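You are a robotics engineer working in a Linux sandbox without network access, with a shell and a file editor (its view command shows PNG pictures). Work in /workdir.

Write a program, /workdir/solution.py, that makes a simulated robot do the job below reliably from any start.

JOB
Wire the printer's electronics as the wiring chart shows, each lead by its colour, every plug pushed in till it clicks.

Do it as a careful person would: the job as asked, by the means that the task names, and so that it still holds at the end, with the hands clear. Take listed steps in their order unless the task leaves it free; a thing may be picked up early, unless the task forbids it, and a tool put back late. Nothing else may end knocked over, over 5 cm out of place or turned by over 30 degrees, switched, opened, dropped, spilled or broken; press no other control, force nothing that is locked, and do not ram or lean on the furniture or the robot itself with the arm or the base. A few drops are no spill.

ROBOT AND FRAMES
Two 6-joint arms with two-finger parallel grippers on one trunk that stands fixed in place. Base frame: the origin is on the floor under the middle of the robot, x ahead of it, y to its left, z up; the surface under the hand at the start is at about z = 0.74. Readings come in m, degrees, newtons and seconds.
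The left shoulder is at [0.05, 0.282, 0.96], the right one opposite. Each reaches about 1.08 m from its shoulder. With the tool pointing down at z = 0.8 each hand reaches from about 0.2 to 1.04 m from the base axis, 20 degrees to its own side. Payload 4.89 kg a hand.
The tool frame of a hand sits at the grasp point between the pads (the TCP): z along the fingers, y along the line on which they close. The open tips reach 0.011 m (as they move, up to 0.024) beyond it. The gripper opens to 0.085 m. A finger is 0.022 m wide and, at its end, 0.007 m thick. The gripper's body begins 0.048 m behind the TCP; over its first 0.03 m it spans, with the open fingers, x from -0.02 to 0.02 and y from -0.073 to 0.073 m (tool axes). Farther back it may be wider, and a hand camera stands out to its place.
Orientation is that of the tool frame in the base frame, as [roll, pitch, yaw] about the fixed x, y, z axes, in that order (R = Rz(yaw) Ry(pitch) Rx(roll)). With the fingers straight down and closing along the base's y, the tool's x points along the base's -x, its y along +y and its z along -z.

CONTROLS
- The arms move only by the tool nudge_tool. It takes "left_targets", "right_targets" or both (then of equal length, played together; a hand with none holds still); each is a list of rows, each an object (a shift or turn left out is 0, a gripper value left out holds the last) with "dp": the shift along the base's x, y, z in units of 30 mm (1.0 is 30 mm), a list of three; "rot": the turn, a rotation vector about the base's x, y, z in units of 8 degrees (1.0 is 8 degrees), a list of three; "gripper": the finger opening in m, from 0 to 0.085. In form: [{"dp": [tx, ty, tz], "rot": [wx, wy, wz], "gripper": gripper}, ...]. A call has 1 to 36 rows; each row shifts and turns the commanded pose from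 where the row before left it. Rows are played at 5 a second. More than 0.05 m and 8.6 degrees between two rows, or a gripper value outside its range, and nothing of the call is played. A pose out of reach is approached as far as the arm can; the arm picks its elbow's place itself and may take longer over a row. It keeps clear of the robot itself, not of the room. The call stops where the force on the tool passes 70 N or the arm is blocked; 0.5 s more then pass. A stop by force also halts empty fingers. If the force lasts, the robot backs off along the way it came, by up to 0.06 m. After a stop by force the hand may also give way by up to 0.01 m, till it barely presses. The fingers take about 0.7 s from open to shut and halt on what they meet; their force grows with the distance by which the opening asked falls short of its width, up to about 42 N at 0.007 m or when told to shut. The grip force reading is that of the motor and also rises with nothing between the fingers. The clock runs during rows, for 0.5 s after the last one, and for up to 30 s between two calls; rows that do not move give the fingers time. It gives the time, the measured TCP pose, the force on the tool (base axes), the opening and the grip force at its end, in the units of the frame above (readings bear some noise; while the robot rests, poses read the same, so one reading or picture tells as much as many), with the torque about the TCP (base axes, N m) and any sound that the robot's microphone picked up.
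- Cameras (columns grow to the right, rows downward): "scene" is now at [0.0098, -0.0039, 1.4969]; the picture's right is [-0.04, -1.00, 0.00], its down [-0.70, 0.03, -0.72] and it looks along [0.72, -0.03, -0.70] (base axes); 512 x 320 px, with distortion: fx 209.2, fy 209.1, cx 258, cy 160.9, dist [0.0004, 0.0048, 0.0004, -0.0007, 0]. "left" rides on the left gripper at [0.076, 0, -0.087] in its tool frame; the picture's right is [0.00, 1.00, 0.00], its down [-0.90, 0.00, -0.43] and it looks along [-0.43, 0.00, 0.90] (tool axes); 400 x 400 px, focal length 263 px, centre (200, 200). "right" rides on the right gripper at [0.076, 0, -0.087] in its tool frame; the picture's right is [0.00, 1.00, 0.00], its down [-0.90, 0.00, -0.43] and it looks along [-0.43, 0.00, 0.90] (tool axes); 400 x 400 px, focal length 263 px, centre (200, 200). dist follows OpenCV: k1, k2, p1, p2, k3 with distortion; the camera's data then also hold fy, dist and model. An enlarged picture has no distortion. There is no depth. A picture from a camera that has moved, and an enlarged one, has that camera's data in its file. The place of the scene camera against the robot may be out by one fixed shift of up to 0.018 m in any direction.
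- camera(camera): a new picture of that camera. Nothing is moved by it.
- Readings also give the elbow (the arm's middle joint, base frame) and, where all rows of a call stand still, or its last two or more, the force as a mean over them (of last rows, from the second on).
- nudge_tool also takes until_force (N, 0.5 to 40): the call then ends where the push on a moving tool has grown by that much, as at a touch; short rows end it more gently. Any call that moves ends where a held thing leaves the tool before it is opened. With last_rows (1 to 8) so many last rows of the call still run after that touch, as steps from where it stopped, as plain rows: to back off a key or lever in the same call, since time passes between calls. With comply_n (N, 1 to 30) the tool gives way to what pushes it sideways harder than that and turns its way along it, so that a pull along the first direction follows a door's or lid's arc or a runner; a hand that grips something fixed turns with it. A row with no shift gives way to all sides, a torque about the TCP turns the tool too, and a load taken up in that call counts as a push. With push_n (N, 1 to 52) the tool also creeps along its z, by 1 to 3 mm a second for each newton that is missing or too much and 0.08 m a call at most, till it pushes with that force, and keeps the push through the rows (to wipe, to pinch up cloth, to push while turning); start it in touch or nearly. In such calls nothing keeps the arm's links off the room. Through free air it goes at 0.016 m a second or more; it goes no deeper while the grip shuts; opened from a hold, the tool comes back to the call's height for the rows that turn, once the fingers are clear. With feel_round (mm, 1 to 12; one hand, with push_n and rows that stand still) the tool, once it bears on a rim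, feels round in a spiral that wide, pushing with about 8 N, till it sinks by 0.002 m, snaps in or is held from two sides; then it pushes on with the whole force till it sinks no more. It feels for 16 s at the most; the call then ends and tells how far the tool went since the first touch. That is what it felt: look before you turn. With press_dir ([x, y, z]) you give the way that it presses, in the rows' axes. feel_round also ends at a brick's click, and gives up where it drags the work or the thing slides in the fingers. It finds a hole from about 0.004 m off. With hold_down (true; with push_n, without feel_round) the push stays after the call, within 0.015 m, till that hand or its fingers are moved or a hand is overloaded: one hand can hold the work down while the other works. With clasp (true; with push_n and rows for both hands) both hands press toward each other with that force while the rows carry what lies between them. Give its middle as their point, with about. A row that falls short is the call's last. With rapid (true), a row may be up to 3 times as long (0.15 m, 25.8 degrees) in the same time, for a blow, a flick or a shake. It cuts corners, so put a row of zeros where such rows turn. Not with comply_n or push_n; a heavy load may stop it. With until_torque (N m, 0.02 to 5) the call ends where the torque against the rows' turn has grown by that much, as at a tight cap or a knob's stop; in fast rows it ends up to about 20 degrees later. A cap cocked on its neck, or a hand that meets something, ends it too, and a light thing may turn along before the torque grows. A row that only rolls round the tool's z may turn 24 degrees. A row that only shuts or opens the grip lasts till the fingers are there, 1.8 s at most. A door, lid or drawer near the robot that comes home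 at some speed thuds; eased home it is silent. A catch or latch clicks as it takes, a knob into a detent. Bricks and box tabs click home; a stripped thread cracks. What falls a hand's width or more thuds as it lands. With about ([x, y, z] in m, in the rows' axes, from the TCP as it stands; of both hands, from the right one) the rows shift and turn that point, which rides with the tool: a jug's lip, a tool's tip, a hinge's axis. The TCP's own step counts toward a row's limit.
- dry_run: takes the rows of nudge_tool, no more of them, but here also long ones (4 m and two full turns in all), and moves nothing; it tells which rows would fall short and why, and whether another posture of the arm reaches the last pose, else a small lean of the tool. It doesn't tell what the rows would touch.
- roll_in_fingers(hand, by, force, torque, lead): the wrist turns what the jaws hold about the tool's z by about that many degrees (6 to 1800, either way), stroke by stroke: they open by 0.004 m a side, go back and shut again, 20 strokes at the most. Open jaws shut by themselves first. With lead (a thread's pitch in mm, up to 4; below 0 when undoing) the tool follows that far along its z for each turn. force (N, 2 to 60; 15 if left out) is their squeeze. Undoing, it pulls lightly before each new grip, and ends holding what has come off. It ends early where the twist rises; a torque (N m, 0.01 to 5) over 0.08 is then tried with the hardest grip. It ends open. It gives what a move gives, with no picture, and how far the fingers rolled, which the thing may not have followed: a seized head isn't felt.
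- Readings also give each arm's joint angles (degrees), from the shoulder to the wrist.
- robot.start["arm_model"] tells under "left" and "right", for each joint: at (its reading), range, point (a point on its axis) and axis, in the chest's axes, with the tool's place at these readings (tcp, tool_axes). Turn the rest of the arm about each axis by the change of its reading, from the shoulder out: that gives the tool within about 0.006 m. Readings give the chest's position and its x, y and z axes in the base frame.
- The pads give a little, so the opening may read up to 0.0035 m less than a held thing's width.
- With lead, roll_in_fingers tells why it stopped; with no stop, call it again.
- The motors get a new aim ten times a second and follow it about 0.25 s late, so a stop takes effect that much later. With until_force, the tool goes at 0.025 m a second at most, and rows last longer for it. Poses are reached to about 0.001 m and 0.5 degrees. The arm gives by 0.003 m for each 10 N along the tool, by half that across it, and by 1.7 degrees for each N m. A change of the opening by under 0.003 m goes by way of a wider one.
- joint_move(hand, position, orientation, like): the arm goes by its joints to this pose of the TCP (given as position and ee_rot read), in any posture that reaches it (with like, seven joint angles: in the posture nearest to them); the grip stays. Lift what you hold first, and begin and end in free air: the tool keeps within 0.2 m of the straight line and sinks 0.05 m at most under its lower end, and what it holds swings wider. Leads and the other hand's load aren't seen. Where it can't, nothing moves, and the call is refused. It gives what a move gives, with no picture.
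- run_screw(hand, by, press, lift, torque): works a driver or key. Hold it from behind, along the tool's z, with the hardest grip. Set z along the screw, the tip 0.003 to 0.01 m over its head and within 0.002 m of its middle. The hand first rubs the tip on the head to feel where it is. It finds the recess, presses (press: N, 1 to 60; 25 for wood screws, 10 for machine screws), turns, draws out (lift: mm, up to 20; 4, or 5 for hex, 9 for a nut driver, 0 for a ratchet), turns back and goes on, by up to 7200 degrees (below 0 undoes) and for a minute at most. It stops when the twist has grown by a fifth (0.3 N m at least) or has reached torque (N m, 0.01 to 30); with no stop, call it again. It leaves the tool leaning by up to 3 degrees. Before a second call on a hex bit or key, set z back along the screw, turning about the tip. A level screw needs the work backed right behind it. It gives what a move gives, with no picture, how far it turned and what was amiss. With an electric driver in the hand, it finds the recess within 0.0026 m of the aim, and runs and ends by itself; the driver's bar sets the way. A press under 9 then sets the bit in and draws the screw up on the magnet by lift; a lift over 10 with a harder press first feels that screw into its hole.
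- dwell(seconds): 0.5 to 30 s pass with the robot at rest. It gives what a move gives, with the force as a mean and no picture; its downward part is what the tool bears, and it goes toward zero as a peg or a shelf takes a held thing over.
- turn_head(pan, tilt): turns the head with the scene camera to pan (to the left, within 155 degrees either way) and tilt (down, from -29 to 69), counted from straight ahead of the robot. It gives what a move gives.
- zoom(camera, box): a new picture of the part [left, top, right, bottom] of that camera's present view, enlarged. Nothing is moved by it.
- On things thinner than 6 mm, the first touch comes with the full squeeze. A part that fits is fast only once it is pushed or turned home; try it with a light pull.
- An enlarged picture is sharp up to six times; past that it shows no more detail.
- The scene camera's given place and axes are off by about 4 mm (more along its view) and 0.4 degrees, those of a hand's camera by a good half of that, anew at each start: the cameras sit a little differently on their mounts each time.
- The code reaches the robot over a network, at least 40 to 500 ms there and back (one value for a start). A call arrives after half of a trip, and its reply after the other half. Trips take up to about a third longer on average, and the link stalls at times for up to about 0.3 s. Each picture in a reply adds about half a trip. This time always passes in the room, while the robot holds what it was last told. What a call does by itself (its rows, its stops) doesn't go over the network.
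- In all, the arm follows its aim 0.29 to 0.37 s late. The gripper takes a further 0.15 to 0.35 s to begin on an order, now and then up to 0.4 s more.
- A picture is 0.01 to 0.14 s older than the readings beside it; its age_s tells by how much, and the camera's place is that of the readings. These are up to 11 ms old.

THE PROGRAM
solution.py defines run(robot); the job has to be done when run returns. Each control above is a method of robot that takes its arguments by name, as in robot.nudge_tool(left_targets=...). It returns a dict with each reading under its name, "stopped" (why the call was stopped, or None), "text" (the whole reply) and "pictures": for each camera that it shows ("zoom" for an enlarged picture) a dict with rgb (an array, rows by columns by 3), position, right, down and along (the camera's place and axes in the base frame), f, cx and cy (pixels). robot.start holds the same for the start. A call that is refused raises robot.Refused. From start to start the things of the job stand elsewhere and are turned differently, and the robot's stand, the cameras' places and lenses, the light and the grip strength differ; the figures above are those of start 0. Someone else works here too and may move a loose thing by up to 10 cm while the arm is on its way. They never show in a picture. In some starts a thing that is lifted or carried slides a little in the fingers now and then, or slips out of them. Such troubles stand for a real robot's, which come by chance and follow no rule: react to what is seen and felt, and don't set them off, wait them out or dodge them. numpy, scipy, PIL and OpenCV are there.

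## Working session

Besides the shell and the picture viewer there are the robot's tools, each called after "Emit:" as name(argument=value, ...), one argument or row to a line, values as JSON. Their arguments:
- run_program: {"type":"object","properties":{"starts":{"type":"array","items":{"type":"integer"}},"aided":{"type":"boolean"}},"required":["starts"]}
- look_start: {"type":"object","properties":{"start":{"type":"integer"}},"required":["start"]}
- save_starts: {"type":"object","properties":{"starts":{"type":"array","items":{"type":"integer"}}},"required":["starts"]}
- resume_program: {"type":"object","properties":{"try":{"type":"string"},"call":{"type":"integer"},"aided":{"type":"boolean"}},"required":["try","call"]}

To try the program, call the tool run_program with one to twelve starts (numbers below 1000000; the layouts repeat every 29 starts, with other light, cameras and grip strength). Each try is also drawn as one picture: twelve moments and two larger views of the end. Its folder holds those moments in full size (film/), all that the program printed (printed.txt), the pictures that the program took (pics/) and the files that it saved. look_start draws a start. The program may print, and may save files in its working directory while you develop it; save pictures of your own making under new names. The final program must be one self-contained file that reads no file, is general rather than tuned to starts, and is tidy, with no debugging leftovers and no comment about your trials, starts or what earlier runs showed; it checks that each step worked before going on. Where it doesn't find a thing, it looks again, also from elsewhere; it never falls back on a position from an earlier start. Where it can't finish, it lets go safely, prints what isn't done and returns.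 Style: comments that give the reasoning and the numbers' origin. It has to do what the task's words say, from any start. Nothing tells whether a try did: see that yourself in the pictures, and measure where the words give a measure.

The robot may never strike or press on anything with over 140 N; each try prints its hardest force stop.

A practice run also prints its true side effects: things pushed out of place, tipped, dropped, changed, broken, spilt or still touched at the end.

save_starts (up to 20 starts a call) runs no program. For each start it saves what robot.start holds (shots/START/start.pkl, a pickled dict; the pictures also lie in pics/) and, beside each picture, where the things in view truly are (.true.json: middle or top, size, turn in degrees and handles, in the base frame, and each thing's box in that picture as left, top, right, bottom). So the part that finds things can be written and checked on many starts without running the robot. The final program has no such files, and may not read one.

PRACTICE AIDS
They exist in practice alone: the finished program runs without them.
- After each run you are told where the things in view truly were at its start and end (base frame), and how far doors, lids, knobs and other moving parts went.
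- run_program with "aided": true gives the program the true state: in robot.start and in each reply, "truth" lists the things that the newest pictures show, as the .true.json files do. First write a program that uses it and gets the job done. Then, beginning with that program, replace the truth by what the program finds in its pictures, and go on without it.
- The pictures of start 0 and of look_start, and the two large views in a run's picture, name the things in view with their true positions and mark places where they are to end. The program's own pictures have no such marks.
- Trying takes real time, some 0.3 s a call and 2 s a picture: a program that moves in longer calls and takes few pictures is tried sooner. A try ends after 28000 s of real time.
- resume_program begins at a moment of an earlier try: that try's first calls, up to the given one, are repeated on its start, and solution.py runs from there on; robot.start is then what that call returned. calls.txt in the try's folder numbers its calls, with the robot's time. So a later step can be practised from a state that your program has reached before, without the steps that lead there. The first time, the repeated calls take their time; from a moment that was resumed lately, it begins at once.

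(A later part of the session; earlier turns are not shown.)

```bash
cd /workdir; cat dev/p3_leads.py
```

```text
# ---------------------------------------------------------------- the leads in pictures

# Each colour's chroma (see tint) less that of the table, as measured in both kinds of camera.
CHROMA = {"red": (1.2, -0.25), "green": (-0.67, -0.73), "blue": (-0.30, 0.45), "yellow": (0.34, -1.26)}
# A plug's frame: origin in the middle of its 24 x 16 x 12 mm body, x towards the tip.  The
# black plug is round and 12 mm thick.  All were measured in enlarged pictures.
TIP_LENGTH = {"red": 0.008, "green": 0.008, "blue": 0.008, "yellow": 0.011, "black": 0.0095}
PLUG_WIDTH = {"red": 0.016, "green": 0.016, "blue": 0.016, "yellow": 0.016, "black": 0.012}
BODY_END, RELIEF_END, PLUG_RADIUS, CABLE_RADIUS = 0.012, 0.022, 0.006, 0.002


def rod(*sections):
    """Points round a body along x, given as pairs of x and radius."""
    ring = np.array([frame(0, 0, turn)[:, 1] for turn in range(0, 360, 30)])
    return np.concatenate([ring * radius + [x, 0, 0] for x, radius in sections])


@cache
def plug_tip(colour):
    """The corners of the plug's pale tip, which goes into the socket."""
    end = BODY_END + TIP_LENGTH[colour]
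    if colour == "black":
        return rod((BODY_END, 0.002), (end, 0.002))
    y, z = (0.0057, 0.0038) if colour == "yellow" else (0.0064, 0.0028)
    return box_corners([BODY_END, -y, -z], [end, y, z])


@cache
def plug_parts(colour):
    """The corners of the plug's coloured parts: body, strain relief and the cable's first 8 mm."""
    if colour == "black":
        body = rod((BODY_END, 0.0055), (0.0115, PLUG_RADIUS), (-0.0105, PLUG_RADIUS), (-0.0125, 0.004))
    else:
        body = np.concatenate([box_corners([-0.0115, -0.008, -0.005], [BODY_END, 0.008, 0.005]),
                               box_corners([-0.0105, -0.008, -PLUG_RADIUS], [0.011, 0.008, PLUG_RADIUS])])
    return [body, rod((-0.011, 0.0035), (-RELIEF_END, 0.0027)),
            rod((-RELIEF_END, CABLE_RADIUS), (-RELIEF_END - 0.008, CABLE_RADIUS))]


def levelled(plug):
    """The pose in which a plug would lie flat there."""
    return Pose([*plug.place[:2], TABLE + PLUG_RADIUS], frame(plug.yaw))


def ramp(values, low, high):
    return np.clip((values - low) / (high - low), 0, 1)


def sort_colours(tints, table, chroma, cell, close):
    """How much each cell is of each lead's colour or a tip's, from 0 to 1.  table marks cells that may be table."""
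    offset, brightness = tints[..., :2] - chroma, tints[..., 2]
    maps = {}
    for colour, (a, b) in CHROMA.items():
        along, across = (offset @ np.array(v, np.float32) / (a * a + b * b) for v in ((a, b), (b, -a)))
        # Seen from close by, a plug's top can be so glossy that only 0.4 of its colour is left.
        maps[colour] = ramp(along - abs(across), *((0.17, 0.37) if close else (0.25, 0.6)))
    # Black is darker than the table round it and about 0.2 warmer; a shadow keeps the table's hue.
    plain = table & (np.linalg.norm(offset, axis=-1) < 0.12)
    level = np.percentile(brightness[plain], 70) if plain.any() else brightness.max()
    weight = (plain & (abs(brightness - level) < 0.45)).astype(np.float32)
    window = (int(0.06 / cell),) * 2
    around = level + cv2.blur(weight * (brightness - level), window) / (cv2.blur(weight, window) + 0.01)
    darkness, warmth = around - brightness, offset @ np.array([0.8, -0.6], np.float32)
    coloured = cv2.dilate(ramp(np.linalg.norm(offset, axis=-1), 0.35, 0.45), np.ones((3, 3)))
    # From afar a thin cable's hue is blurred away, but so are the deep shadows along the leads.
    deep = ramp(darkness, 1.4, 1.8) if close else ramp(darkness, 0.5, 0.8)
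    maps["black"] = np.maximum(ramp(darkness, 0.25, 0.5) * ramp(warmth, 0.04, 0.12), deep) * (1 - coloured)
    # The tips are as warm as black, but at least as bright as the table.
    maps["pale"] = ramp(warmth, 0.06, 0.16) * ramp(-darkness, -0.3, -0.1) * (1 - coloured)
    return maps


def sits_right(view, colour, plug):
    """Whether a held plug's lower rear edge shows within 1.3 mm of its place in the hand's picture.

    A plug that tips in the fingers moves this edge by 0.2 mm a degree, and up to 7 degrees it still goes in."""
    cell, half = 0.0002, PLUG_WIDTH[colour] / 2
    edge = plug.at([-0.0113, 0, -0.0042 if colour == "black" else -0.0054])
    upward = np.cross(edge - view.pose.place, plug.axes[:, 1])
    upward /= np.linalg.norm(upward)
    # The edge shows on both sides of the strain relief; a cable behind it seldom does.
    strength = 1
    for across in (plug.axes[:, 1], -plug.axes[:, 1]):
        corner = edge + across * (half - 0.0022) - 25 * cell * upward
        strip = view.flatten(corner, across * cell, upward * cell, (7, 51))
        strength = strength * np.linalg.norm(ndimage.gaussian_filter1d(tint(strip).mean(1), 1.2, 0, order=1), axis=1)
    log("  edge", colour, round((np.argmax(strength) - 25) * 0.2, 1), round(float(strength[20:31].max() / strength.max()), 2))  #DBG
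    return strength[20:31].max() > 0.5 * strength.max()


class Ground:
    """Views from one place, laid on the xy plane of a pose in cells and sorted by the leads' colours."""

    def __init__(self, views, plane, low, high, cell, edge=None, chroma=None):
        """edge is a pose whose x = 0 ends the table; chroma is the table's, if it is known."""
        self.plane, self.low, self.cell, self.edge = plane, np.array(low, float), cell, edge
        self.eye = plane.local(views[0].pose.place)
        shape = tuple(((high - self.low) / cell).astype(int))
        self.grid = np.moveaxis(np.indices(shape), 0, -1)
        self.seen = np.zeros(shape, bool)
        self.maps = {colour: np.zeros(shape, np.float32) for colour in (*COLOURS, "pale")}
        table = np.ones(shape, bool) if edge is None else edge.local(self.places(self.grid))[..., 0] < 0
        layout = self.places([0, 0]), plane.axes[:, 1] * cell, plane.axes[:, 0] * cell, shape[::-1]
        for view in views:
            pixels_per_cell = cell * view.f / np.linalg.norm(view.pose.place - self.places(np.array(shape) / 2))
            tints = tint(view.flatten(*layout, cv2.GaussianBlur(view.rgb, (0, 0), max(0.5, 0.4 * pixels_per_cell))))
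            free = np.zeros(view.rgb.shape[:2], np.float32)
            free[:view.free_rows] = 1
            shown = view.flatten(*layout, free) > 0.99
            if not (shown & table).any():
                continue
            self.chroma = np.median(tints[shown & table], 0)[:2] if chroma is None else chroma
            close = cell / pixels_per_cell < 0.0006
            for colour, values in sort_colours(tints, shown & table, self.chroma, cell, close).items():
                self.maps[colour][shown] = values[shown]
            self.seen |= shown
        self.table = table & self.seen
        self.pale = self.maps.pop("pale")
        self.things = np.minimum(sum(self.maps.values()), 1) * self.table
        self.leads = {colour: self.patches(values) for colour, values in self.maps.items()}

    def places(self, cells):
        flat = self.low + np.asarray(cells) * self.cell
        return self.plane.at(np.concatenate([flat, 0 * flat[..., :1]], -1))

    def cells(self, points):
        """Where points appear on the plane, as seen from the camera."""
        rays = self.plane.local(points) - self.eye
        return (self.eye[:2] - rays[..., :2] * self.eye[2] / rays[..., 2:] - self.low) / self.cell

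    def sample(self, values, cells):
        return ndimage.map_coordinates(values, np.moveaxis(cells, -1, 0), order=1)

    def outside(self, parts, pose, cells):
        """How far (m) cells lie outside the outline of convex parts at this pose; below 0 inside."""
        distances = []
        for part in parts:
            corners = self.cells(pose.at(part))
            hull = corners[cv2.convexHull(corners.astype(np.float32), returnPoints=False)[:, 0]]
            normals = (np.roll(hull, -1, 0) - hull) @ [[0, -1], [1, 0]]
            normals /= np.linalg.norm(normals, axis=1, keepdims=True) + 1e-9
            distances.append((cells @ normals.T - (hull * normals).sum(1)).max(-1))
        return np.min(distances, 0) * self.cell

    def outlines(self, colour, pose, cells):
        """The same for what shows of a plug's coloured parts and of its tip; the nearer hides the other."""
        parts, tip = self.outside(plug_parts(colour), pose, cells), self.outside([plug_tip(colour)], pose, cells)
        if pose.local(self.plane.at(self.eye))[0] > BODY_END:
            return np.maximum(parts, -tip), tip
        return parts, np.maximum(tip, -parts)

    def offsets(self, radius):
        """A square of cell offsets that reaches this far."""
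        reach = int(radius / self.cell)
        return np.moveaxis(np.indices((2 * reach + 1,) * 2), 0, -1) - reach

    def likeness(self, colour, pose, radius=0.0):
        """How well the colour fills a plug's outline and ends at it, and its tip shows; about 1 at best.

        It is given for the outline shifted by each of offsets(radius).  Other colours count half,
        as they may hide the plug."""
        middle, margin = self.cells(pose.place).astype(int), int(radius / self.cell)
        cells = middle + self.offsets(0.036 + (margin + 0.01) * self.cell)
        parts, tip = self.outlines(colour, pose, middle + self.offsets(0.036 + 0.01 * self.cell))
        own, things, pale = (self.sample(values, cells) for values in (self.maps[colour], self.things, self.pale))
        other = 0.5 * np.maximum(things - own, 0)
        inside, around = parts < -0.0007, (parts > 0.001) & (parts < 0.0035)
        return sum(cv2.matchTemplate(np.float32(values), np.float32(weights), cv2.TM_CCORR) for values, weights in (
            (own + other - pale, inside / inside.sum()), (-own, around / around.sum()),
            (pale + other - 0.5, 2 * (tip < -0.0007) / inside.sum())))

    def shows_plug(self, colour, pose):
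        """Whether the rear of a plug shows at this pose; a dark socket alone fills half of that line."""
        line = pose.at(np.linspace([-RELIEF_END, 0, 0], [-0.006, 0, 0], 10))
        return self.sample(self.maps[colour], self.cells(line)).mean() > 0.75

    def plugs(self, colour, count):
        """The poses of up to count plugs of this colour that lie on the table, the clearest first."""
        # A 10 mm square fits inside a plug's body, even in part under a cable, but inside no cable.
        filled = cv2.blur(self.maps[colour], (int(0.010 / self.cell),) * 2)
        filled *= ndimage.binary_dilation(self.table, iterations=int(0.008 / self.cell))
        solid = cv2.GaussianBlur(filled, (0, 0), 0.004 / self.cell)
        found = []
        for _ in range(count + 2):
            peak = np.array(np.unravel_index(np.argmax(solid), solid.shape))
            if solid[tuple(peak)] < 0.45:
                break
            pose = self.fit_plug(colour, self.places(peak))
            score = self.likeness(colour, pose).item()
            solid[np.linalg.norm(self.grid - peak, axis=-1) * self.cell < 0.006] = 0
            # Beyond the table's end it is a plug in its socket that shows.
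            if score > 0.55 and self.edge.local(pose.place)[0] < 0.001:
                solid[self.outside(plug_parts(colour), pose, self.grid) < 0.004] = 0
                if all(np.linalg.norm(pose.place - other.place) > 0.01 for _, other in found):
                    found.append((score, pose))
            self.scores = getattr(self, "scores", []) + [(colour, round(float(score), 2), round(float(filled[tuple(peak)]), 2), int(angles(pose.axes)[2].round()))]  #DBG
        return [levelled(pose) for _, pose in sorted(found, key=lambda item: -item[0])[:count]]

    def fit_plug(self, colour, spot):
        """The lying plug that best explains the coloured patch at this spot of the plane."""
        ray = self.plane.at(self.eye) - spot
        middle = spot + ray * (PLUG_RADIUS - CABLE_RADIUS) / ray[2]
        best = (-np.inf, None)
        # A flat plug may also stand on its narrow side, 2 mm higher; that is rare and has to fit better.
        for roll, rise, doubt in ((0, 0, 0), (90, 0.002, 0.06))[:1 if colour == "black" else 2]:
            for yaw in range(0, 360, 10):
                pose = Pose(middle + rise * UP, frame(yaw, 0, roll))
                scores = self.likeness(colour, pose, 0.011) - doubt
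                if scores.max() > best[0]:
                    shift = self.offsets(0.011)[np.unravel_index(np.argmax(scores), scores.shape)]
                    best = scores.max(), pose.shifted(self.places(shift) - self.places([0, 0]))
        misfit = self.matcher(colour, best[1], 0.004)

        def lying(v):
            return Pose(best[1].place + [v[0] / 1000, v[1] / 1000, 0], frame(v[2]) @ best[1].axes)

        return lying(least_squares(lambda v: np.concatenate([misfit(lying(v)), v * [0.1, 0.1, 0.03]]),
                                   np.zeros(3), x_scale=[1, 1, 4], ftol=1e-3, max_nfev=20).x)

    def matcher(self, colour, rough, reach):
        """A function for the misfit of a plug's outline in the cells within reach of that at a rough pose.

        It leaves out what other colours may hide, and where more of the lead adjoins."""
        cells = self.cells(rough.place).astype(int) + self.offsets(0.04)
        parts, tip = self.outlines(colour, rough, cells)
        own, things, pale, seen = (self.sample(np.float32(values), cells)
                                   for values in (self.maps[colour], self.things, self.pale, self.seen))
        adjoining = ndimage.binary_dilation((parts > reach - 0.001) & (own > 0.5), iterations=int(0.004 / self.cell))
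        used = ((abs(parts) < reach) | (tip < reach)) & ~adjoining
        shown = np.stack([own, pale])[:, used]
        # Next to any colour, paleness doesn't show.
        weights = (np.stack([np.clip(1 + own - things, 0, 1), 1 - ndimage.maximum_filter(things, 5)]) * seen)[:, used]

        def misfit(pose):
            inside = np.clip(0.5 - np.array(self.outlines(colour, pose, cells[used])) / (2 * self.cell), 0, 1)
            return (weights * (inside - shown)).ravel()

        return misfit

    def clutter(self, pose, low, high, parts):
        """The area (mm2) that other things than these parts cover in a rectangle on the table."""
        x, y = np.meshgrid(*(np.arange(a, b, 0.001) for a, b in zip(low, high)))
        points = levelled(pose).at(np.stack([x, y, 0 * x], -1).reshape(-1, 3))
        cells = (self.plane.local(points)[:, :2] - self.low) / self.cell
        return self.sample(self.things, cells)[self.outside(parts, pose, cells) > 0.002].sum()

    def covered(self, colour, pose):
        """The area (mm2) of other colours on a plug's body."""
        cells = self.cells(pose.place).astype(int) + self.offsets(0.03)
        cells = cells[self.outside(plug_parts(colour)[:1], pose, cells) < -0.001]
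        other = self.sample(self.things, cells) - self.sample(self.maps[colour], cells)
        return self.area(np.maximum(other, 0))

    def area(self, cells):
        """The area (mm2) of a mask or map."""
        return cells.sum() * (self.cell * 1000) ** 2

    def patches(self, values):
        """The cells on the table in which a colour shows, without specks."""
        labels, _ = ndimage.label((values > 0.2) & self.table)
        large = np.bincount(labels.ravel(), values.ravel()) * self.cell ** 2 > 30e-6
        return large[labels] & (labels > 0)

    def near(self, colour, reach):
        """The cells within reach of a lead."""
        return cv2.dilate(self.leads[colour].astype(np.uint8), np.ones((int(2 * reach / self.cell),) * 2)) > 0

    def crossings(self, lower, upper):
        """How often one lead is cut in two by another, which then lies on top."""
        cells = self.leads[lower]
        bridged = cells | (self.near(upper, 0.004) & self.near(lower, 0.008))
        return ndimage.label(cells)[1] - len(np.unique(ndimage.label(bridged)[0][cells]))

    def follow(self, colour, start, yaws):
        """Points 8 mm apart along 0.22 m of a cable that leaves start at one of these headings.

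        They come from a beam search, which bridges crossings."""
        stride = 0.008 / self.cell
        own = cv2.GaussianBlur(self.maps[colour], (0, 0), 0.001 / self.cell)
        worth = np.maximum(own, 0.35 * self.things) * self.table - 0.4
        turns = np.radians(np.arange(-35, 36, 5))
        headings, scores = np.radians(np.array(yaws) - self.plane.yaw), np.zeros(len(yaws))
        paths = np.tile(self.cells(start), (len(yaws), 1, 1))
        best = (0.0, paths[0])
        for _ in range(27):
            headings = (headings[:, None] + turns).ravel()
            scores = (scores[:, None] - 0.5 * turns ** 2).ravel()
            paths = np.repeat(paths, len(turns), 0)
            steps = stride * np.stack([np.cos(headings), np.sin(headings)], -1)
            scores += np.mean([self.sample(worth, paths[:, -1] + part * steps) for part in (0.33, 0.67, 1)], 0)
            paths = np.concatenate([paths, (paths[:, -1] + steps)[:, None]], 1)
            order = np.argsort(-scores)
            _, distinct = np.unique(np.round(paths[order, -1]), axis=0, return_index=True)
            kept = order[np.sort(distinct)[:60]]
            paths, headings, scores = paths[kept], headings[kept], scores[kept]
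            if scores[0] > best[0]:
                best = scores[0], paths[0]
        return self.places(best[1])

    def cable_at(self, colour, spot):
        """The pose of the cable where it passes nearest to a spot, along it as the spot is; or None."""
        cable = self.places(np.argwhere(self.leads[colour] & (self.maps[colour] > 0.5)))
        distances = np.linalg.norm(cable - spot.place, axis=1)
        if distances.min(initial=1) > 0.03:
            return None
        points = cable[np.linalg.norm(cable - cable[np.argmin(distances)], axis=1) < 0.011]
        if len(points) * self.cell ** 2 < 40e-6:
            return None
        along = np.linalg.eigh(np.cov(points[:, :2].T))[1][:, 1]
        return Pose(points.mean(0), frame(heading(along * np.sign(along @ spot.axes[:2, 0]))))


def locate_plug(grounds, colour, roughs):
    """A plug's whole pose from two close views, each with its rough pose as if it lay flat.

    A bent or twisted cable may hold a plug tilted any way."""
    rays = [rough.place - ground.plane.at(ground.eye) for ground, rough in zip(grounds, roughs)]
    # Each view gives a ray through the plug's middle, and a plane that holds its axis.
    along = np.linalg.lstsq(np.transpose([rays[0], -rays[1]]), roughs[1].place - roughs[0].place, rcond=None)[0]
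    middle = np.mean([rough.place + part * ray for rough, part, ray in zip(roughs, along, rays)], 0)
    axis = np.cross(*(np.cross(ray, rough.axes[:, 0]) for ray, rough in zip(rays, roughs)))
    axis *= np.sign(axis @ (roughs[0].axes[:, 0] + roughs[1].axes[:, 0])) / np.linalg.norm(axis)
    pointing = frame(heading(axis), np.degrees(np.arcsin(axis[2])))
    starts = [roughs[1]] + [Pose(middle, pointing @ frame(0, 0, roll))
                            for roll in ((0,) if colour == "black" else (0, 45, 90, -45))]
    solid = np.concatenate([*plug_parts(colour)[:2], plug_tip(colour)])

    def refine(pose, reach):
        matchers = [ground.matcher(colour, pose, reach) for ground in grounds]

        def varied(v):
            return pose * Pose(v[:3] / 1000, frame(*v[3:]))

        def misfit(v):
            gap = (varied(v).at(solid)[:, 2].min() - TABLE) / 0.001
            # As a rule the plug touches the table, but it may lie on a cable or hang from its own.
            contact = 2 * (np.tanh(gap) if gap > 0 else gap)
            return np.concatenate([*(matcher(varied(v)) for matcher in matchers), [contact], 0.02 * v])

        return varied(least_squares(misfit, np.zeros(6), x_scale=[1, 1, 1, 4, 4, 8], ftol=1e-3, max_nfev=20).x)

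    fits = [refine(refine(start, 0.007), 0.004) for start in starts]
    scores = [np.mean([ground.likeness(colour, fit).item() for ground in grounds]) for fit in fits]
    log("  fits", [(f, round(float(s), 3)) for f, s in zip(fits, scores)])  #DBG
    best = fits[np.argmax(scores)]
    # A plug fits either way up, and the round one at any roll.
    yaw, pitch, roll = angles(best.axes)
    roll = 0 if colour == "black" else wrap(2 * roll) / 2
    # The fit is good to about 0.8 mm and 2 degrees; within that, the plug does lie flat.
    if abs(pitch) < 2.5 and abs(roll) < 5 and best.place[2] < TABLE + PLUG_RADIUS + 0.0008:
        return levelled(best)
    return Pose(best.place, frame(yaw, pitch, roll))
```

```bash
cd /workdir; cat runs/031_start23/calls.txt | cut -c1-110 | head -60; ls runs/031_start23/pics | wc -l; cat dev/t_plan.py; cat dev/ld.py; cat dev/build.sh; cat dev/show.sh
```

```text
1 2.8 s nudge_tool
2 6.4 s nudge_tool
3 6.6 s zoom
4 7.2 s zoom
5 7.4 s zoom
6 10.9 s nudge_tool
7 11.0 s zoom
8 13.4 s nudge_tool
9 13.5 s zoom
10 15.9 s nudge_tool
11 16.1 s zoom
12 18.4 s nudge_tool
13 18.6 s zoom
14 22.1 s nudge_tool
15 26.4 s nudge_tool
16 26.6 s zoom
17 28.9 s nudge_tool
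18 29.1 s zoom
19 31.4 s nudge_tool
20 31.6 s zoom
21 34.0 s nudge_tool
22 34.1 s zoom
23 38.7 s nudge_tool
24 41.6 s zoom
25 41.9 s zoom
26 42.2 s zoom
27 46.6 s nudge_tool
28 46.8 s zoom
29 48.8 s nudge_tool
30 48.9 s zoom
31 51.5 s nudge_tool
32 53.8 s nudge_tool
33 55.6 s nudge_tool
34 59.7 s nudge_tool
35 65.6 s nudge_tool
36 70.2 s dwell
37 76.7 s nudge_tool
38 77.9 s nudge_tool
39 79.6 s nudge_tool
40 81.6 s nudge_tool
41 83.3 s nudge_tool
42 84.7 s nudge_tool
43 88.8 s nudge_tool
44 88.9 s zoom
45 89.2 s zoom
46 94.2 s nudge_tool
47 94.4 s zoom
48 96.8 s nudge_tool
49 97.0 s zoom
50 100.4 s nudge_tool
51 102.5 s nudge_tool
52 104.4 s nudge_tool
53 108.4 s nudge_tool
54 112.3 s nudge_tool
55 116.9 s dwell
56 123.4 s nudge_tool
57 124.6 s nudge_tool
58 126.3 s nudge_tool
59 128.2 s nudge_tool
60 129.8 s nudge_tool
154
import sys
A=sys.argv[1:]
exec(open('/workdir/dev/ld.py').read())
log=print
RD='/workdir/runs/'+A[0]; n=int(A[1])
s=pickle.load(open(RD+'/s%04d.pkl'%n,'rb')); board=Pose(*s['board'])
bot=Robot.__new__(Robot); bot.wall=board.place[1]+0.72
P=Planner(bot,board,CHART); P.plugged=s['plugged']; P.history=[(Step(**{**d,"thing":Pose(*d["thing"])}),m) for d,m in s["history"]] if not os.environ.get("NOH") else []
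views=[loadv(RD+'/v%04d_survey.pkl'%k) for k in (n-1,n)]
g=Ground(views, P.table.shifted(CABLE_RADIUS * UP), [-0.47, -0.6], [0.03, 0.62], 0.001, P.table)
exec(os.environ.get('SET',''))
for i in range(int(A[2]) if len(A)>2 else 1):
    t0=time.time(); st=P.next_step(g)
    if not st: print(None); break
    print(st.kind,st.colour,st.hand,st.tilt,round(st.cost,2),P.table.inverse()*st.thing,st.socket or P.table.inverse()*(st.free_route or st.route)[-1],round(time.time()-t0,1))
    P.history.append((st,'x'))
import sys,glob,pickle,os
sys.path.insert(0,'/workdir/dev')
from util import sheet
os.makedirs('/tmp/w',exist_ok=True); os.chdir('/tmp/w')
for _f in sorted(glob.glob('/workdir/dev/p[0-9]_*.py')): exec(compile(open(_f).read(),_f,'exec'))
def loadv(f):
    d=pickle.load(open(f,'rb')); v=View(d['picture']).correct(d['error']); v.d=d; v.free_rows=d.get('free_rows',len(v.rgb))
    v.tool=None if d['tool'] is None else Pose(*d['tool']); return v
import json,time
def true_plugs(T,colour):
    out=[]
    for t in (T["things"] if isinstance(T,dict) else T):
        if t["name"]==colour+" plug":
            p=Pose(t["centre"],frame(t["yaw"]+90)); out.append(p.shifted(p.axes[:,0]*(0.005-TIP_LENGTH[colour]/2)))
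    return out
def draw_plug(v,colour,pose,im=None,c=(255,0,255)):
    im=v.rgb.copy() if im is None else im
    for part in plug_parts(colour):
        h=cv2.convexHull(np.round(v.project(pose.at(part))*16).astype(np.int32))
        cv2.polylines(im,[h],True,c,1,cv2.LINE_AA,4)
    return im
def paint(g):
    im=np.zeros(g.seen.shape+(3,))+60*g.table[...,None]
    for c,rgb in dict(red=(255,0,0),green=(0,255,0),blue=(0,80,255),yellow=(255,255,0),black=(255,255,255)).items(): im+=g.maps[c][...,None]*rgb
    return np.clip(im,0,255).astype(np.uint8)[::-1,::-1].copy()
CHART=dict(zip(COLOURS,CHART_ROWS))
#!/bin/bash
cd /workdir/dev; cat p[0-9]_*.py $1 > ../solution.py; python3 -c "import ast;ast.parse(open('../solution.py').read())"
#!/bin/bash
# one line a step; -q leaves out the steps that went plainly
python3 - "$@" <<'PY'
import sys,re
Q='-q' in sys.argv
for d in [a for a in sys.argv[1:] if a!='-q']:
    print('==',d)
    cur=''; t=''; odd=False; n=0
    for l in open(d+'/log.txt'):
        l=l.rstrip()
        m=re.match(r'   #(\d+) t=([\d.]+)',l)
        if m:
            t=m.group(2)
            for w in ('pop','thud','leant','out of reach','blocked','other arm','short','scrap'):
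                if w in l: cur+=' <%s#%s>'%(w,m.group(1)); odd=True
        elif l.startswith('STEP'):
            w=l.split(); g=re.search(r'goal (.*?) over',l).group(1); n+=1
            cur='%s %s %s %s%s %s'%(w[1],w[2],w[3],w[4][0],w[5],g if not g.startswith('[') else '')
        elif l.startswith('  seen None'): cur+=' unseen'
        elif l.startswith('  seen'):
            p=[float(x) for x in re.search(r'\| (.*?)\]',l).group(1).split()]
            m=re.search(r"TRUE \['\[(.*?)\] y(-?\d+) t(\d+)",l)
            v=[float(x) for x in m.group(1).split()] if m else [0,0,0]
            dp=p[1]-(int(m.group(3))-90) if m else 0
            if abs(p[1])>4 or abs(p[2])>6: cur+=' (p%d r%d)'%(p[1],p[2]); odd=True
            if max(abs(v[0])/2,abs(v[1]),abs(v[2]))>1.05 or abs(dp)>3: cur+=' err(%s p%.0f)'%(' '.join(m.group(1).split()),dp); odd=True
        elif l.startswith('  gripped'):
            w=float(l.split()[-3])*1000
            if not (15.5<w<16.6 or ('black' in cur and 11.3<w<12.5)): cur+=' w%.1f'%w; odd=True
        elif l.startswith('  roll_over'): cur+=' roll'+l.split()[1]
        elif l.startswith('SAB'): cur+=' | '+l; odd=True
        elif 'REFUSED' in l: cur+=l; odd=True
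        elif l.startswith('  held'):
            m=re.search(r"TRUE \['\[(.*?)\] y(-?\d+) t(\d+)",l)
            if m and (abs(int(m.group(3))-90)>3 or abs(float(m.group(1).split()[2]))>1.05): cur+=' held(%s t%s)'%(' '.join(m.group(1).split()),m.group(3)); odd=True
        elif l.startswith('  edge'):
            if abs(float(l.split()[2]))>1.1: cur+=' e%s/%s'%tuple(l.split()[2:4]); odd=True
        elif l.startswith('  pushed'):
            if 'True' not in l: cur+=' p%s!'%(l.split('[')[1].split()[0]); odd=True
        elif l.startswith(("  felt","  drawn")): cur+=" "+l.strip()
        elif l.startswith("  wiped"): print(l)
        elif l.startswith('RESULT'):
            r=' '.join(l.split()[3:])
            if r!='done' or odd or not Q: print(cur,*(['->',r] if r!='done' else []))
            cur=''; odd=False
        elif l.startswith('PRESS'): print(cur,l); cur=''
    print(cur,'steps',n,'t',t)
PY
```

```bash
cd /workdir/runs/031_start23/pics; ls *zoom.png | head -30 | tr '\n' ' '; python3 - <<'E'
from PIL import Image
import glob
fs=sorted(glob.glob('*zoom.png'))
import json
sc=[f for f in fs if Image.open(f).size[0]!=Image.open(f).size[1]]
print(sc, Image.open(sc[0]).size)
E
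sed -n 60,400p ../calls.txt | awk '{printf "%s:%s:%s ", $1,$2,substr($4,1,2)}'
```

```text
004_zoom.png 005_zoom.png 006_zoom.png 008_zoom.png 011_zoom.png 013_zoom.png 016_zoom.png 020_zoom.png 022_zoom.png 025_zoom.png 027_zoom.png 030_zoom.png 031_zoom.png 032_zoom.png 035_zoom.png 037_zoom.png 057_zoom.png 058_zoom.png 061_zoom.png 063_zoom.png 082_zoom.png 083_zoom.png 086_zoom.png 088_zoom.png 108_zoom.png 109_zoom.png 111_zoom.png 113_zoom.png 123_zoom.png 133_zoom.png ['004_zoom.png', '005_zoom.png', '006_zoom.png', '030_zoom.png', '031_zoom.png', '032_zoom.png', '057_zoom.png', '058_zoom.png', '082_zoom.png', '083_zoom.png', '108_zoom.png', '109_zoom.png', '133_zoom.png', '134_zoom.png', '155_zoom.png', '156_zoom.png', '180_zoom.png', '181_zoom.png', '200_zoom.png', '201_zoom.png', '224_zoom.png', '225_zoom.png', '243_zoom.png', '244_zoom.png', '270_zoom.png', '271_zoom.png', '288_zoom.png', '289_zoom.png'] (512, 320)
60:129.8:nu 61:131.3:nu 62:135.7:nu 63:135.9:zo 64:136.2:zo 65:141.6:nu 66:141.8:zo 67:144.1:nu 68:144.3:zo 69:147.8:nu 70:149.9:nu 71:151.1:nu 72:153.0:nu 73:158.0:nu 74:162.5:nu 75:167.1:dw 76:173.6:nu 77:174.8:nu 78:176.5:nu 79:178.9:nu 80:180.8:nu 81:182.2:nu 82:186.9:nu 83:187.0:zo 84:187.3:zo 85:191.9:nu 86:192.1:zo 87:194.4:nu 88:194.6:zo 89:198.1:nu 90:200.1:nu 91:202.0:nu 92:206.2:nu 93:211.7:nu 94:216.3:dw 95:221.8:nu 96:222.0:zo 97:224.9:nu 98:226.2:nu 99:227.2:nu 100:230.3:nu 101:232.1:nu 102:233.6:nu 103:237.7:nu 104:237.8:zo 105:238.1:zo 106:242.9:nu 107:243.1:zo 108:245.0:nu 109:245.2:zo 110:248.2:nu 111:250.3:nu 112:252.1:nu 113:261.8:nu 114:262.0:zo 115:265.1:nu 116:266.3:nu 117:267.4:nu 118:268.4:nu 119:271.6:nu 120:273.4:nu 121:274.9:nu 122:279.1:nu 123:279.3:zo 124:279.6:zo 125:284.3:nu 126:284.4:zo 127:286.2:nu 128:286.4:zo 129:288.5:nu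 130:290.6:nu 131:292.6:nu 132:310.4:nu 133:313.9:nu 134:318.6:dw 135:324.0:nu 136:324.2:zo 137:327.1:nu 138:328.4:nu 139:329.4:nu 140:330.5:nu 141:331.6:nu 142:334.5:nu 143:336.8:nu 144:338.2:nu 145:342.1:nu 146:342.2:zo 147:342.5:zo 148:348.5:nu 149:348.7:zo 150:350.5:nu 151:350.7:zo 152:353.2:nu 153:355.2:nu 154:357.1:nu 155:373.5:nu 156:373.7:zo 157:376.8:nu 158:378.1:nu 159:379.1:nu 160:382.0:nu 161:384.2:nu 162:385.7:nu 163:389.6:nu 164:389.7:zo 165:390.0:zo 166:396.9:nu 167:397.1:zo 168:399.3:nu 169:399.5:zo 170:402.8:nu 171:405.1:nu 172:407.1:nu 173:425.1:nu 174:428.8:nu 175:433.4:dw 176:438.9:nu 177:439.1:zo 178:442.0:nu 179:443.2:nu 180:444.3:nu 181:447.2:nu 182:449.1:nu 183:450.5:nu 184:454.6:nu 185:454.8:zo 186:455.0:zo 187:461.3:nu 188:461.4:zo 189:463.4:nu 190:463.6:zo 191:466.9:nu 192:469.0:nu 193:470.8:nu 194:483.9:nu 195:484.1:zo 196:487.2:nu 197:488.5:nu 198:489.5:nu 199:492.2:nu 200:494.4:nu 201:495.9:nu 202:499.7:nu 203:499.9:zo 204:500.1:zo 205:507.2:nu 206:507.4:zo 207:509.4:nu 208:509.6:zo 209:513.0:nu 210:515.0:nu 211:516.9:nu 212:534.9:nu 213:538.1:nu 214:542.8:dw 215:548.3:nu 216:548.5:zo 217:551.4:nu 218:552.6:nu 219:553.7:nu 220:554.7:nu 221:555.8:nu 222:556.8:nu 223:559.6:nu 224:561.6:nu 225:563.1:nu 226:566.9:nu 227:567.1:zo 228:567.4:zo 229:572.8:nu 230:573.0:zo 231:575.0:nu 232:575.2:zo 233:578.8:nu 234:580.8:nu 235:582.7:nu 236:596.6:nu 237:596.8:zo 238:599.9:nu 239:601.1:nu 240:604.0:nu 241:605.8:nu 242:607.3:nu 243:611.1:nu 244:611.3:zo 245:611.5:zo 246:616.0:nu 247:616.1:zo 248:618.9:nu 249:624.3:nu 250:624.5:zo 251:628.4:nu 252:632.7:nu 253:632.9:zo 254:635.6:nu 255:640.0:nu 256:640.2:zo 257:643.2:nu 258:646.1:nu 259:646.3:zo 260:648.6:nu 261:652.9:nu 262:653.0:zo 263:656.8:nu 264:659.6:nu 265:659.8:zo 266:662.1:nu 267:665.4:nu 268:665.6:zo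 269:668.4:nu 
```

```bash
cd /workdir/runs/031_start23/pics; python3 - <<'E'
from PIL import Image
fs=['032','031','109','108','289','288']
im=Image.new('RGB',(2*768,3*480))
for i,f in enumerate(fs):
    im.paste(Image.open(f+'_zoom.png').resize((768,480),Image.LANCZOS),((i%2)*768,(i//2)*480))
im.save('/tmp/a.png')
E
```

```text
(no output)
```

View /tmp/a.png

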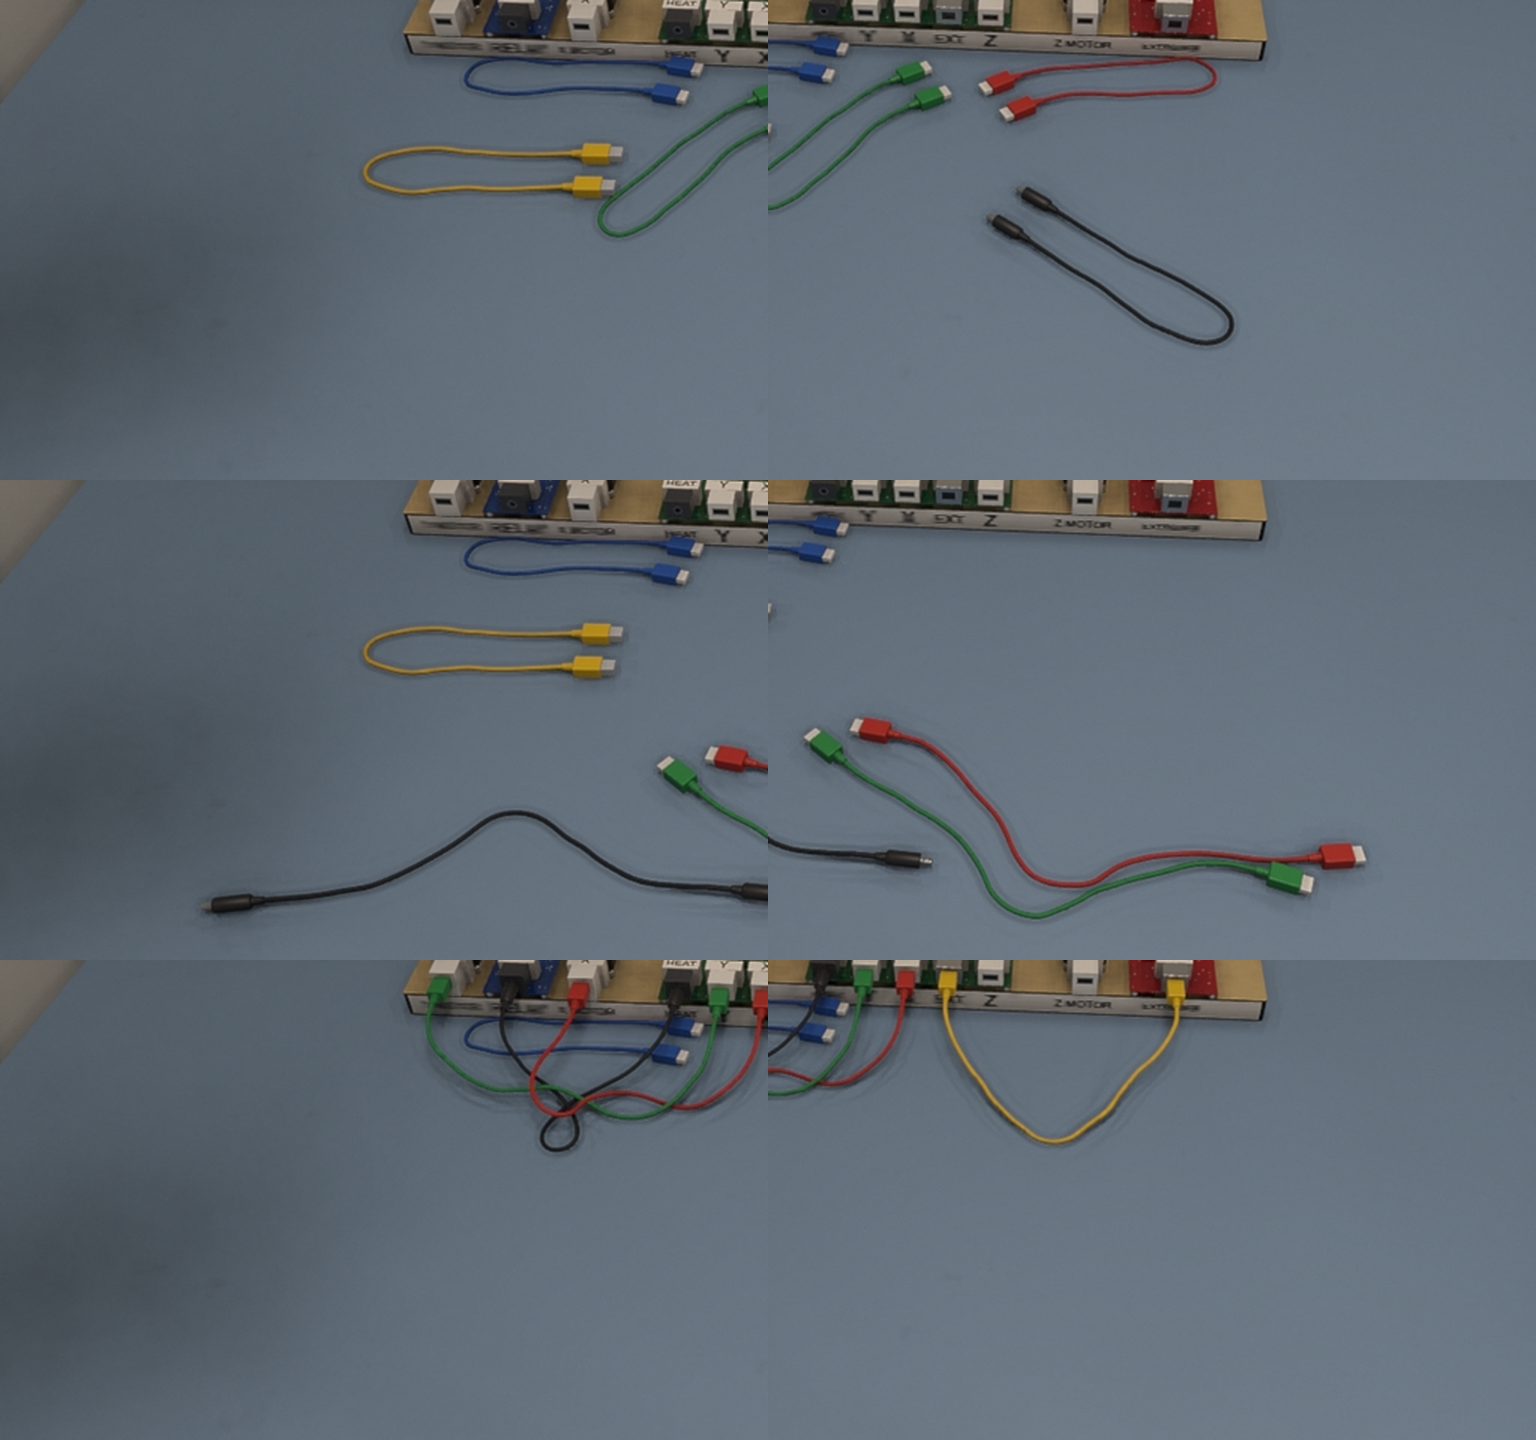

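```bash
cd /workdir/dev; ./build.sh; ls; cat final.py
```

```text
bench.py
bench2.py
bench3.py
build.sh
col.py
exp1.py
exp2.py
exp3.py
exp4.py
exp5.py
exp6.py
exp7.py
final.py
fitmodel.py
fitview.py
graspable.py
head.txt
held.py
last.sh
layouts.py
ld.py
lib0.py
mkresume.py
old1
old2
old3
old4
old5
old6
p1_base.py
p2_board.py
p3_leads.py
p4_plan.py
p5_act.py
sab.py
sab2.py
sab3.py
sab4.py
sab5.py
sab6.py
sab7.py
seat.py
seq.py
show.sh
slide.py
surview.py
t1.py
t2.py
t3.py
t4.py
t5.py
t_6d.py
t_arch.py
t_cal.py
t_chart.py
t_cross.py
t_dims.py
t_edge.py
t_far.py
t_final.py
t_land.py
t_mouth.py
t_nudge.py
t_plan.py
t_sc.py
t_seat.py
t_tip.py
t_top.py
t_tow.py
util.py
vw.py
import glob, re
src = open('head.txt').read() + "".join(open(f).read() for f in sorted(glob.glob('p[0-9]_*.py')))
src = "".join(l for l in src.splitlines(True) if not l.rstrip().endswith('#DBG'))
src = src.replace(', tag=""', '')
src = re.sub(r',\s*"(board|cal|chart|survey|search|pre|held)"\)', ')', src)
src = re.sub(r'\n\n\n(    (def |# ))', r'\n\n\1', src)
open('../solution.py', 'w').write(src)
compile(src, 'solution.py', 'exec')
print(len(src.splitlines()), 'lines')
for i, l in enumerate(src.splitlines(), 1):
    if len(l) > 120 or re.search(r'DBG|\blog\(|keep\(|truth|pickle|\btime\b\.', l): print(i, len(l), l)
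```

Emit:
run_program(
  starts=[23,27],
  aided=true,
)

```text
start 23: the program ran to its end; ended at 738 s after 288 calls; force stops 0; side effects: none; picture: runs/032_start23/film.png
truly, at the start (base frame, m): red lead middle [0.842, -0.08, 0.743]; red plug middle [0.791, 0.015, 0.746], turned 33.0 degrees; red plug middle [0.825, 0.037, 0.746], turned 33.0 degrees; green lead middle [0.735, 0.19, 0.743]; green plug middle [0.799, 0.103, 0.746], turned -148.0 degrees; green plug middle [0.832, 0.125, 0.746], turned -148.0 degrees; blue lead middle [0.852, 0.326, 0.743]; blue plug middle [0.828, 0.218, 0.746], turned 169.0 degrees; blue plug middle [0.867, 0.21, 0.746], turned 170.0 degrees; yellow lead middle [0.724, 0.377, 0.743]; yellow plug middle [0.707, 0.263, 0.746], turned -178.0 degrees; yellow plug middle [0.747, 0.264, 0.746], turned -178.0 degrees; black lead middle [0.598, -0.083, 0.743]; black plug middle [0.646, 0.022, 0.746], turned -35.0 degrees; black plug middle [0.679, -0.001, 0.746], turned -35.0 degrees
truly, at the end (base frame, m): red lead middle [0.76, 0.226, 0.761]; red plug middle [0.862, 0.3, 0.784], turned -90.0 degrees; red plug middle [0.862, 0.13, 0.784], turned -90.0 degrees; green lead middle [0.775, 0.297, 0.763]; green plug middle [0.862, 0.17, 0.784], turned -90.0 degrees; green plug middle [0.862, 0.43, 0.784], turned -90.0 degrees; blue lead middle [0.753, 0.001, 0.76]; blue plug middle [0.862, -0.04, 0.784], turned -90.0 degrees; blue plug middle [0.862, 0.05, 0.783], turned -90.0 degrees; yellow lead middle [0.794, -0.02, 0.767]; yellow plug middle [0.863, -0.125, 0.784], turned -90.0 degrees; yellow plug middle [0.864, 0.09, 0.784], turned -90.0 degrees; black lead middle [0.757, 0.291, 0.76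]; black plug middle [0.863, 0.365, 0.783], turned -90.0 degrees; black plug middle [0.863, 0.21, 0.784], turned -90.0 degrees
All ten plugs have clicked in.

start 27: the program ran to its end; ended at 625 s after 263 calls; force stops 0; side effects: none; picture: runs/032_start27/film.png
truly, at the start (base frame, m): red lead middle [0.782, -0.006, 0.743]; red plug middle [0.764, 0.107, 0.746], turned -1.0 degrees; red plug middle [0.804, 0.107, 0.746], turned -1.0 degrees; green lead middle [0.671, 0.159, 0.743]; green plug middle [0.663, 0.044, 0.746], turned -175.0 degrees; green plug middle [0.702, 0.048, 0.746], turned -175.0 degrees; blue lead middle [0.838, 0.333, 0.743]; blue plug middle [0.791, 0.235, 0.746], turned 153.0 degrees; blue plug middle [0.827, 0.217, 0.746], turned 153.0 degrees; yellow lead middle [0.76, 0.381, 0.743]; yellow plug middle [0.691, 0.287, 0.746], turned 154.0 degrees; yellow plug middle [0.727, 0.269, 0.746], turned 154.0 degrees; black lead middle [0.723, -0.215, 0.743]; black plug middle [0.656, -0.121, 0.746], turned 25.0 degrees; black plug middle [0.692, -0.104, 0.746], turned 25.0 degrees
truly, at the end (base frame, m): red lead middle [0.762, 0.208, 0.772]; red plug middle [0.862, 0.13, 0.784], turned -90.0 degrees; red plug middle [0.862, 0.3, 0.784], turned -90.0 degrees; green lead middle [0.783, 0.301, 0.766]; green plug middle [0.862, 0.43, 0.784], turned -90.0 degrees; green plug middle [0.862, 0.17, 0.784], turned -90.0 degrees; blue lead middle [0.756, -0.006, 0.757]; blue plug middle [0.862, -0.04, 0.784], turned -90.0 degrees; blue plug middle [0.862, 0.05, 0.784], turned -90.0 degrees; yellow lead middle [0.774, -0.016, 0.763]; yellow plug middle [0.864, 0.09, 0.784], turned -90.0 degrees; yellow plug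 middle [0.863, -0.125, 0.784], turned -90.0 degrees; black lead middle [0.756, 0.289, 0.763]; black plug middle [0.862, 0.365, 0.783], turned -90.0 degrees; black plug middle [0.863, 0.21, 0.784], turned -90.0 degrees
All ten plugs have clicked in.
```

```bash
cd /workdir/dev; python3 final.py; ./show.sh ../runs/032_start23 ../runs/032_start27; grep -E "agenda|plugs|STEP" ../runs/032_start23/log.txt | head -30 | cut -c1-260
```

```text
1657 lines
139 50     logs = np.log(np.asarray(rgb, np.float32) + 4)
== ../runs/032_start23
#26 clear black l20 
#45 clear green l20 
#64 clear red r20 
#84 insert yellow l20 EXT
#106 insert yellow l30 EXTRUDER e-2.0/0.28
#125 insert red l20 X MOTOR err(-0.3 -0.6 -0.2 p5) held(0.4 0.4 -0.2 t85)
#145 insert red l20 X
#162 tow blue l10 
#173 insert blue l20 Z held(0.6 0.4 -0.7 t97)
#193 insert blue l20 Z MOTOR
#210 insert green l20 Y MOTOR
#230 insert green l20 Y
#250 insert black l20 RELAY (p-4 r0)
#271 insert black l20 HEAT
 steps 14 t 737.0
== ../runs/032_start27
#26 clear yellow l20 
#45 clear blue l20 
#64 insert green l20 Y
#85 insert green l20 Y MOTOR
#102 insert red l20 X MOTOR
#124 insert red l20 X
#142 insert blue l20 Z e-1.4/0.14
#164 insert blue l20 Z MOTOR
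#186 insert yellow r20 EXTRUDER
#206 insert yellow r20 EXT
#225 insert black l10 RELAY held(0.4 -0.5 -1.7 t91) e-1.4/0.62
#246 insert black l20 HEAT
 steps 12 t 625.0
  agenda [(0.66, 'black', 'clear'), (0.7, 'red', 'clear'), (0.95, 'blue', 'clear'), (0.95, 'yellow', 'clear')] []
  plugs black [([-0.1969 -0.1310 0.0058 | 53.8 0.0 0.0], 8, 0.0), ([-0.2298 -0.1077 0.0058 | 53.7 0.0 0.0], 8, 0.0)]
STEP #26 clear black left 20 cost 0.46 thing [-0.2298 -0.1077 0.0058 | 53.7 0.0 0.0] goal [-0.3800 0.2800 0.0638 | 90.0 0.0 0.0] over [-0.3800 -0.0600 0.4298 | 90.0 0.0 0.0] cpu 1.2
  agenda [(0.65, 'green', 'clear'), (0.7, 'red', 'clear'), (0.8, 'yellow', 'clear'), (1.97, 'yellow', 'in')] [('black', 'blue')]
  plugs green [([-0.0759 -0.0269 0.0058 | -55.4 0.0 0.0], 5, 0.0), ([-0.0422 -0.0057 0.0058 | -55.8 0.0 0.0], 3, 0.0)]
STEP #45 clear green left 20 cost 0.58 thing [-0.0759 -0.0269 0.0058 | -55.4 0.0 0.0] goal [-0.2900 0.0400 0.0638 | -90.0 0.0 0.0] over [-0.2900 0.3800 0.4298 | -90.0 0.0 0.0] cpu 1.5
  agenda [(0.2, 'red', 'clear'), (0.71, 'yellow', 'clear'), (0.97, 'yellow', 'in'), (2.1, 'red', 'in')] [('green', 'black'), ('black', 'blue')]
  plugs red [([-0.0501 -0.0926 0.0058 | 120.7 0.0 0.0], 0, 0.0), ([-0.0838 -0.1140 0.0058 | 120.3 0.0 0.0], 6, 0.0)]
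STEP #64 clear red right 20 cost 1.79 thing [-0.0838 -0.1140 0.0058 | 120.3 0.0 0.0] goal [-0.2900 -0.0000 0.0638 | 90.0 0.0 0.0] over [-0.2900 -0.3400 0.4298 | 90.0 0.0 0.0] cpu 1.4
  agenda [(-0.03, 'yellow', 'in'), (0.65, 'yellow', 'clear'), (1.47, 'blue', 'in'), (1.65, 'blue', 'clear')] [('red', 'black'), ('green', 'black'), ('black', 'blue')]
  plugs yellow [([-0.1274 0.1354 0.0058 | -85.9 0.0 0.0], 4, 0.0), ([-0.1673 0.1345 0.0058 | -85.1 0.0 0.0], 4, 0.0)]
STEP #84 insert yellow left 20 cost 1.22 thing [-0.1274 0.1354 0.0058 | -85.9 0.0 0.0] goal EXT over [-0.2169 0.1725 0.4298 | -75.0 0.0 0.0] cpu 1.5
  agenda [(-3.0, 'yellow', 'in'), (1.4, 'red', 'in'), (1.47, 'blue', 'in'), (1.85, 'blue', 'clear')] [('red', 'black'), ('green', 'black'), ('black', 'blue')]
  plugs yellow [([-0.2750 0.2251 0.0058 | 116.3 0.0 0.0], 4, 0.0)]
STEP #106 insert yellow left 30 cost 0.46 thing [-0.2750 0.2251 0.0058 | 116.3 0.0 0.0] goal EXTRUDER over [] cpu 0.9
  agenda [(1.0, 'red', 'in'), (1.24, 'green', 'in'), (1.47, 'blue', 'in'), (1.65, 'blue', 'clear')] [('red', 'black'), ('green', 'black'), ('black', 'blue')]
  plugs red [([-0.2896 -0.0003 0.0058 | 93.2 0.0 0.0], 8, 0.0), ([-0.2845 -0.3721 0.0058 | -63.4 0.0 0.0], 8, 0.0)]
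STEP #125 insert red left 20 cost 0.69 thing [-0.2896 -0.0003 0.0058 | 93.2 0.0 0.0] goal X MOTOR over [-0.2169 -0.0425 0.4298 | 75.0 0.0 0.0] cpu 1.3
  agenda [(-3.0, 'red', 'in'), (1.48, 'blue', 'in'), (1.59, 'green', 'in'), (2.0, 'blue', 'clear')] [('green', 'black'), ('black', 'blue')]
  plugs red [([-0.2371 -0.0508 0.0058 | -87.3 0.0 0.0], 8, 0.0)]
STEP #145 insert red left 20 cost 0.19 thing [-0.2371 -0.0508 0.0058 | -87.3 0.0 0.0] goal X over [] cpu 0.8
  agenda [(1.48, 'blue', 'in'), (1.66, 'green', 'in'), (2.03, 'blue', 'clear'), (2.49, 'black', 'in')] [('green', 'black'), ('black', 'blue')]
  plugs blue [([-0.0468 0.0878 0.0058 | -98.6 0.0 0.0], 0, 0.0), ([-0.0081 0.0799 0.0058 | -96.9 0.0 0.0], 0, 0.0)]
STEP #162 tow blue left 10 cost 2.18 thing [-0.0458 0.2057 0.0020 | -76.1 0.0 0.0] goal [-0.2103 0.3009 0.0020 | -76.1 0.0 0.0] over () cpu 2.5
  agenda [(-0.02, 'blue', 'in'), (0.2, 'blue', 'clear'), (1.0, 'green', 'in'), (2.5, 'black', 'in')] [('green', 'black')]
  plugs blue [([-0.1601 0.1890 0.0058 | -74.7 0.0 0.0], 4, 0.0), ([-0.0807 0.2060 0.0058 | -60.2 0.0 0.0], 4, 0.0)]
STEP #173 insert blue left 20 cost 0.53 thing [-0.0807 0.2060 0.0058 | -60.2 0.0 0.0] goal Z over [-0.3156 -0.2356 0.4298 | 45.0 0.0 0.0] cpu 1.4
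  agenda [(-3.0, 'blue', 'in'), (0.0, 'green', 'in'), (1.5, 'black', 'in'), (4.3, 'green', 'clear')] [('green', 'black')]
  plugs blue [([-0.3238 -0.2547 0.0058 | -138.0 0.0 0.0], 8, 0.0)]
STEP #193 insert blue left 20 cost 0.30 thing [-0.3238 -0.2547 0.0058 | -138.0 0.0 0.0] goal Z MOTOR over [] cpu 0.7
```

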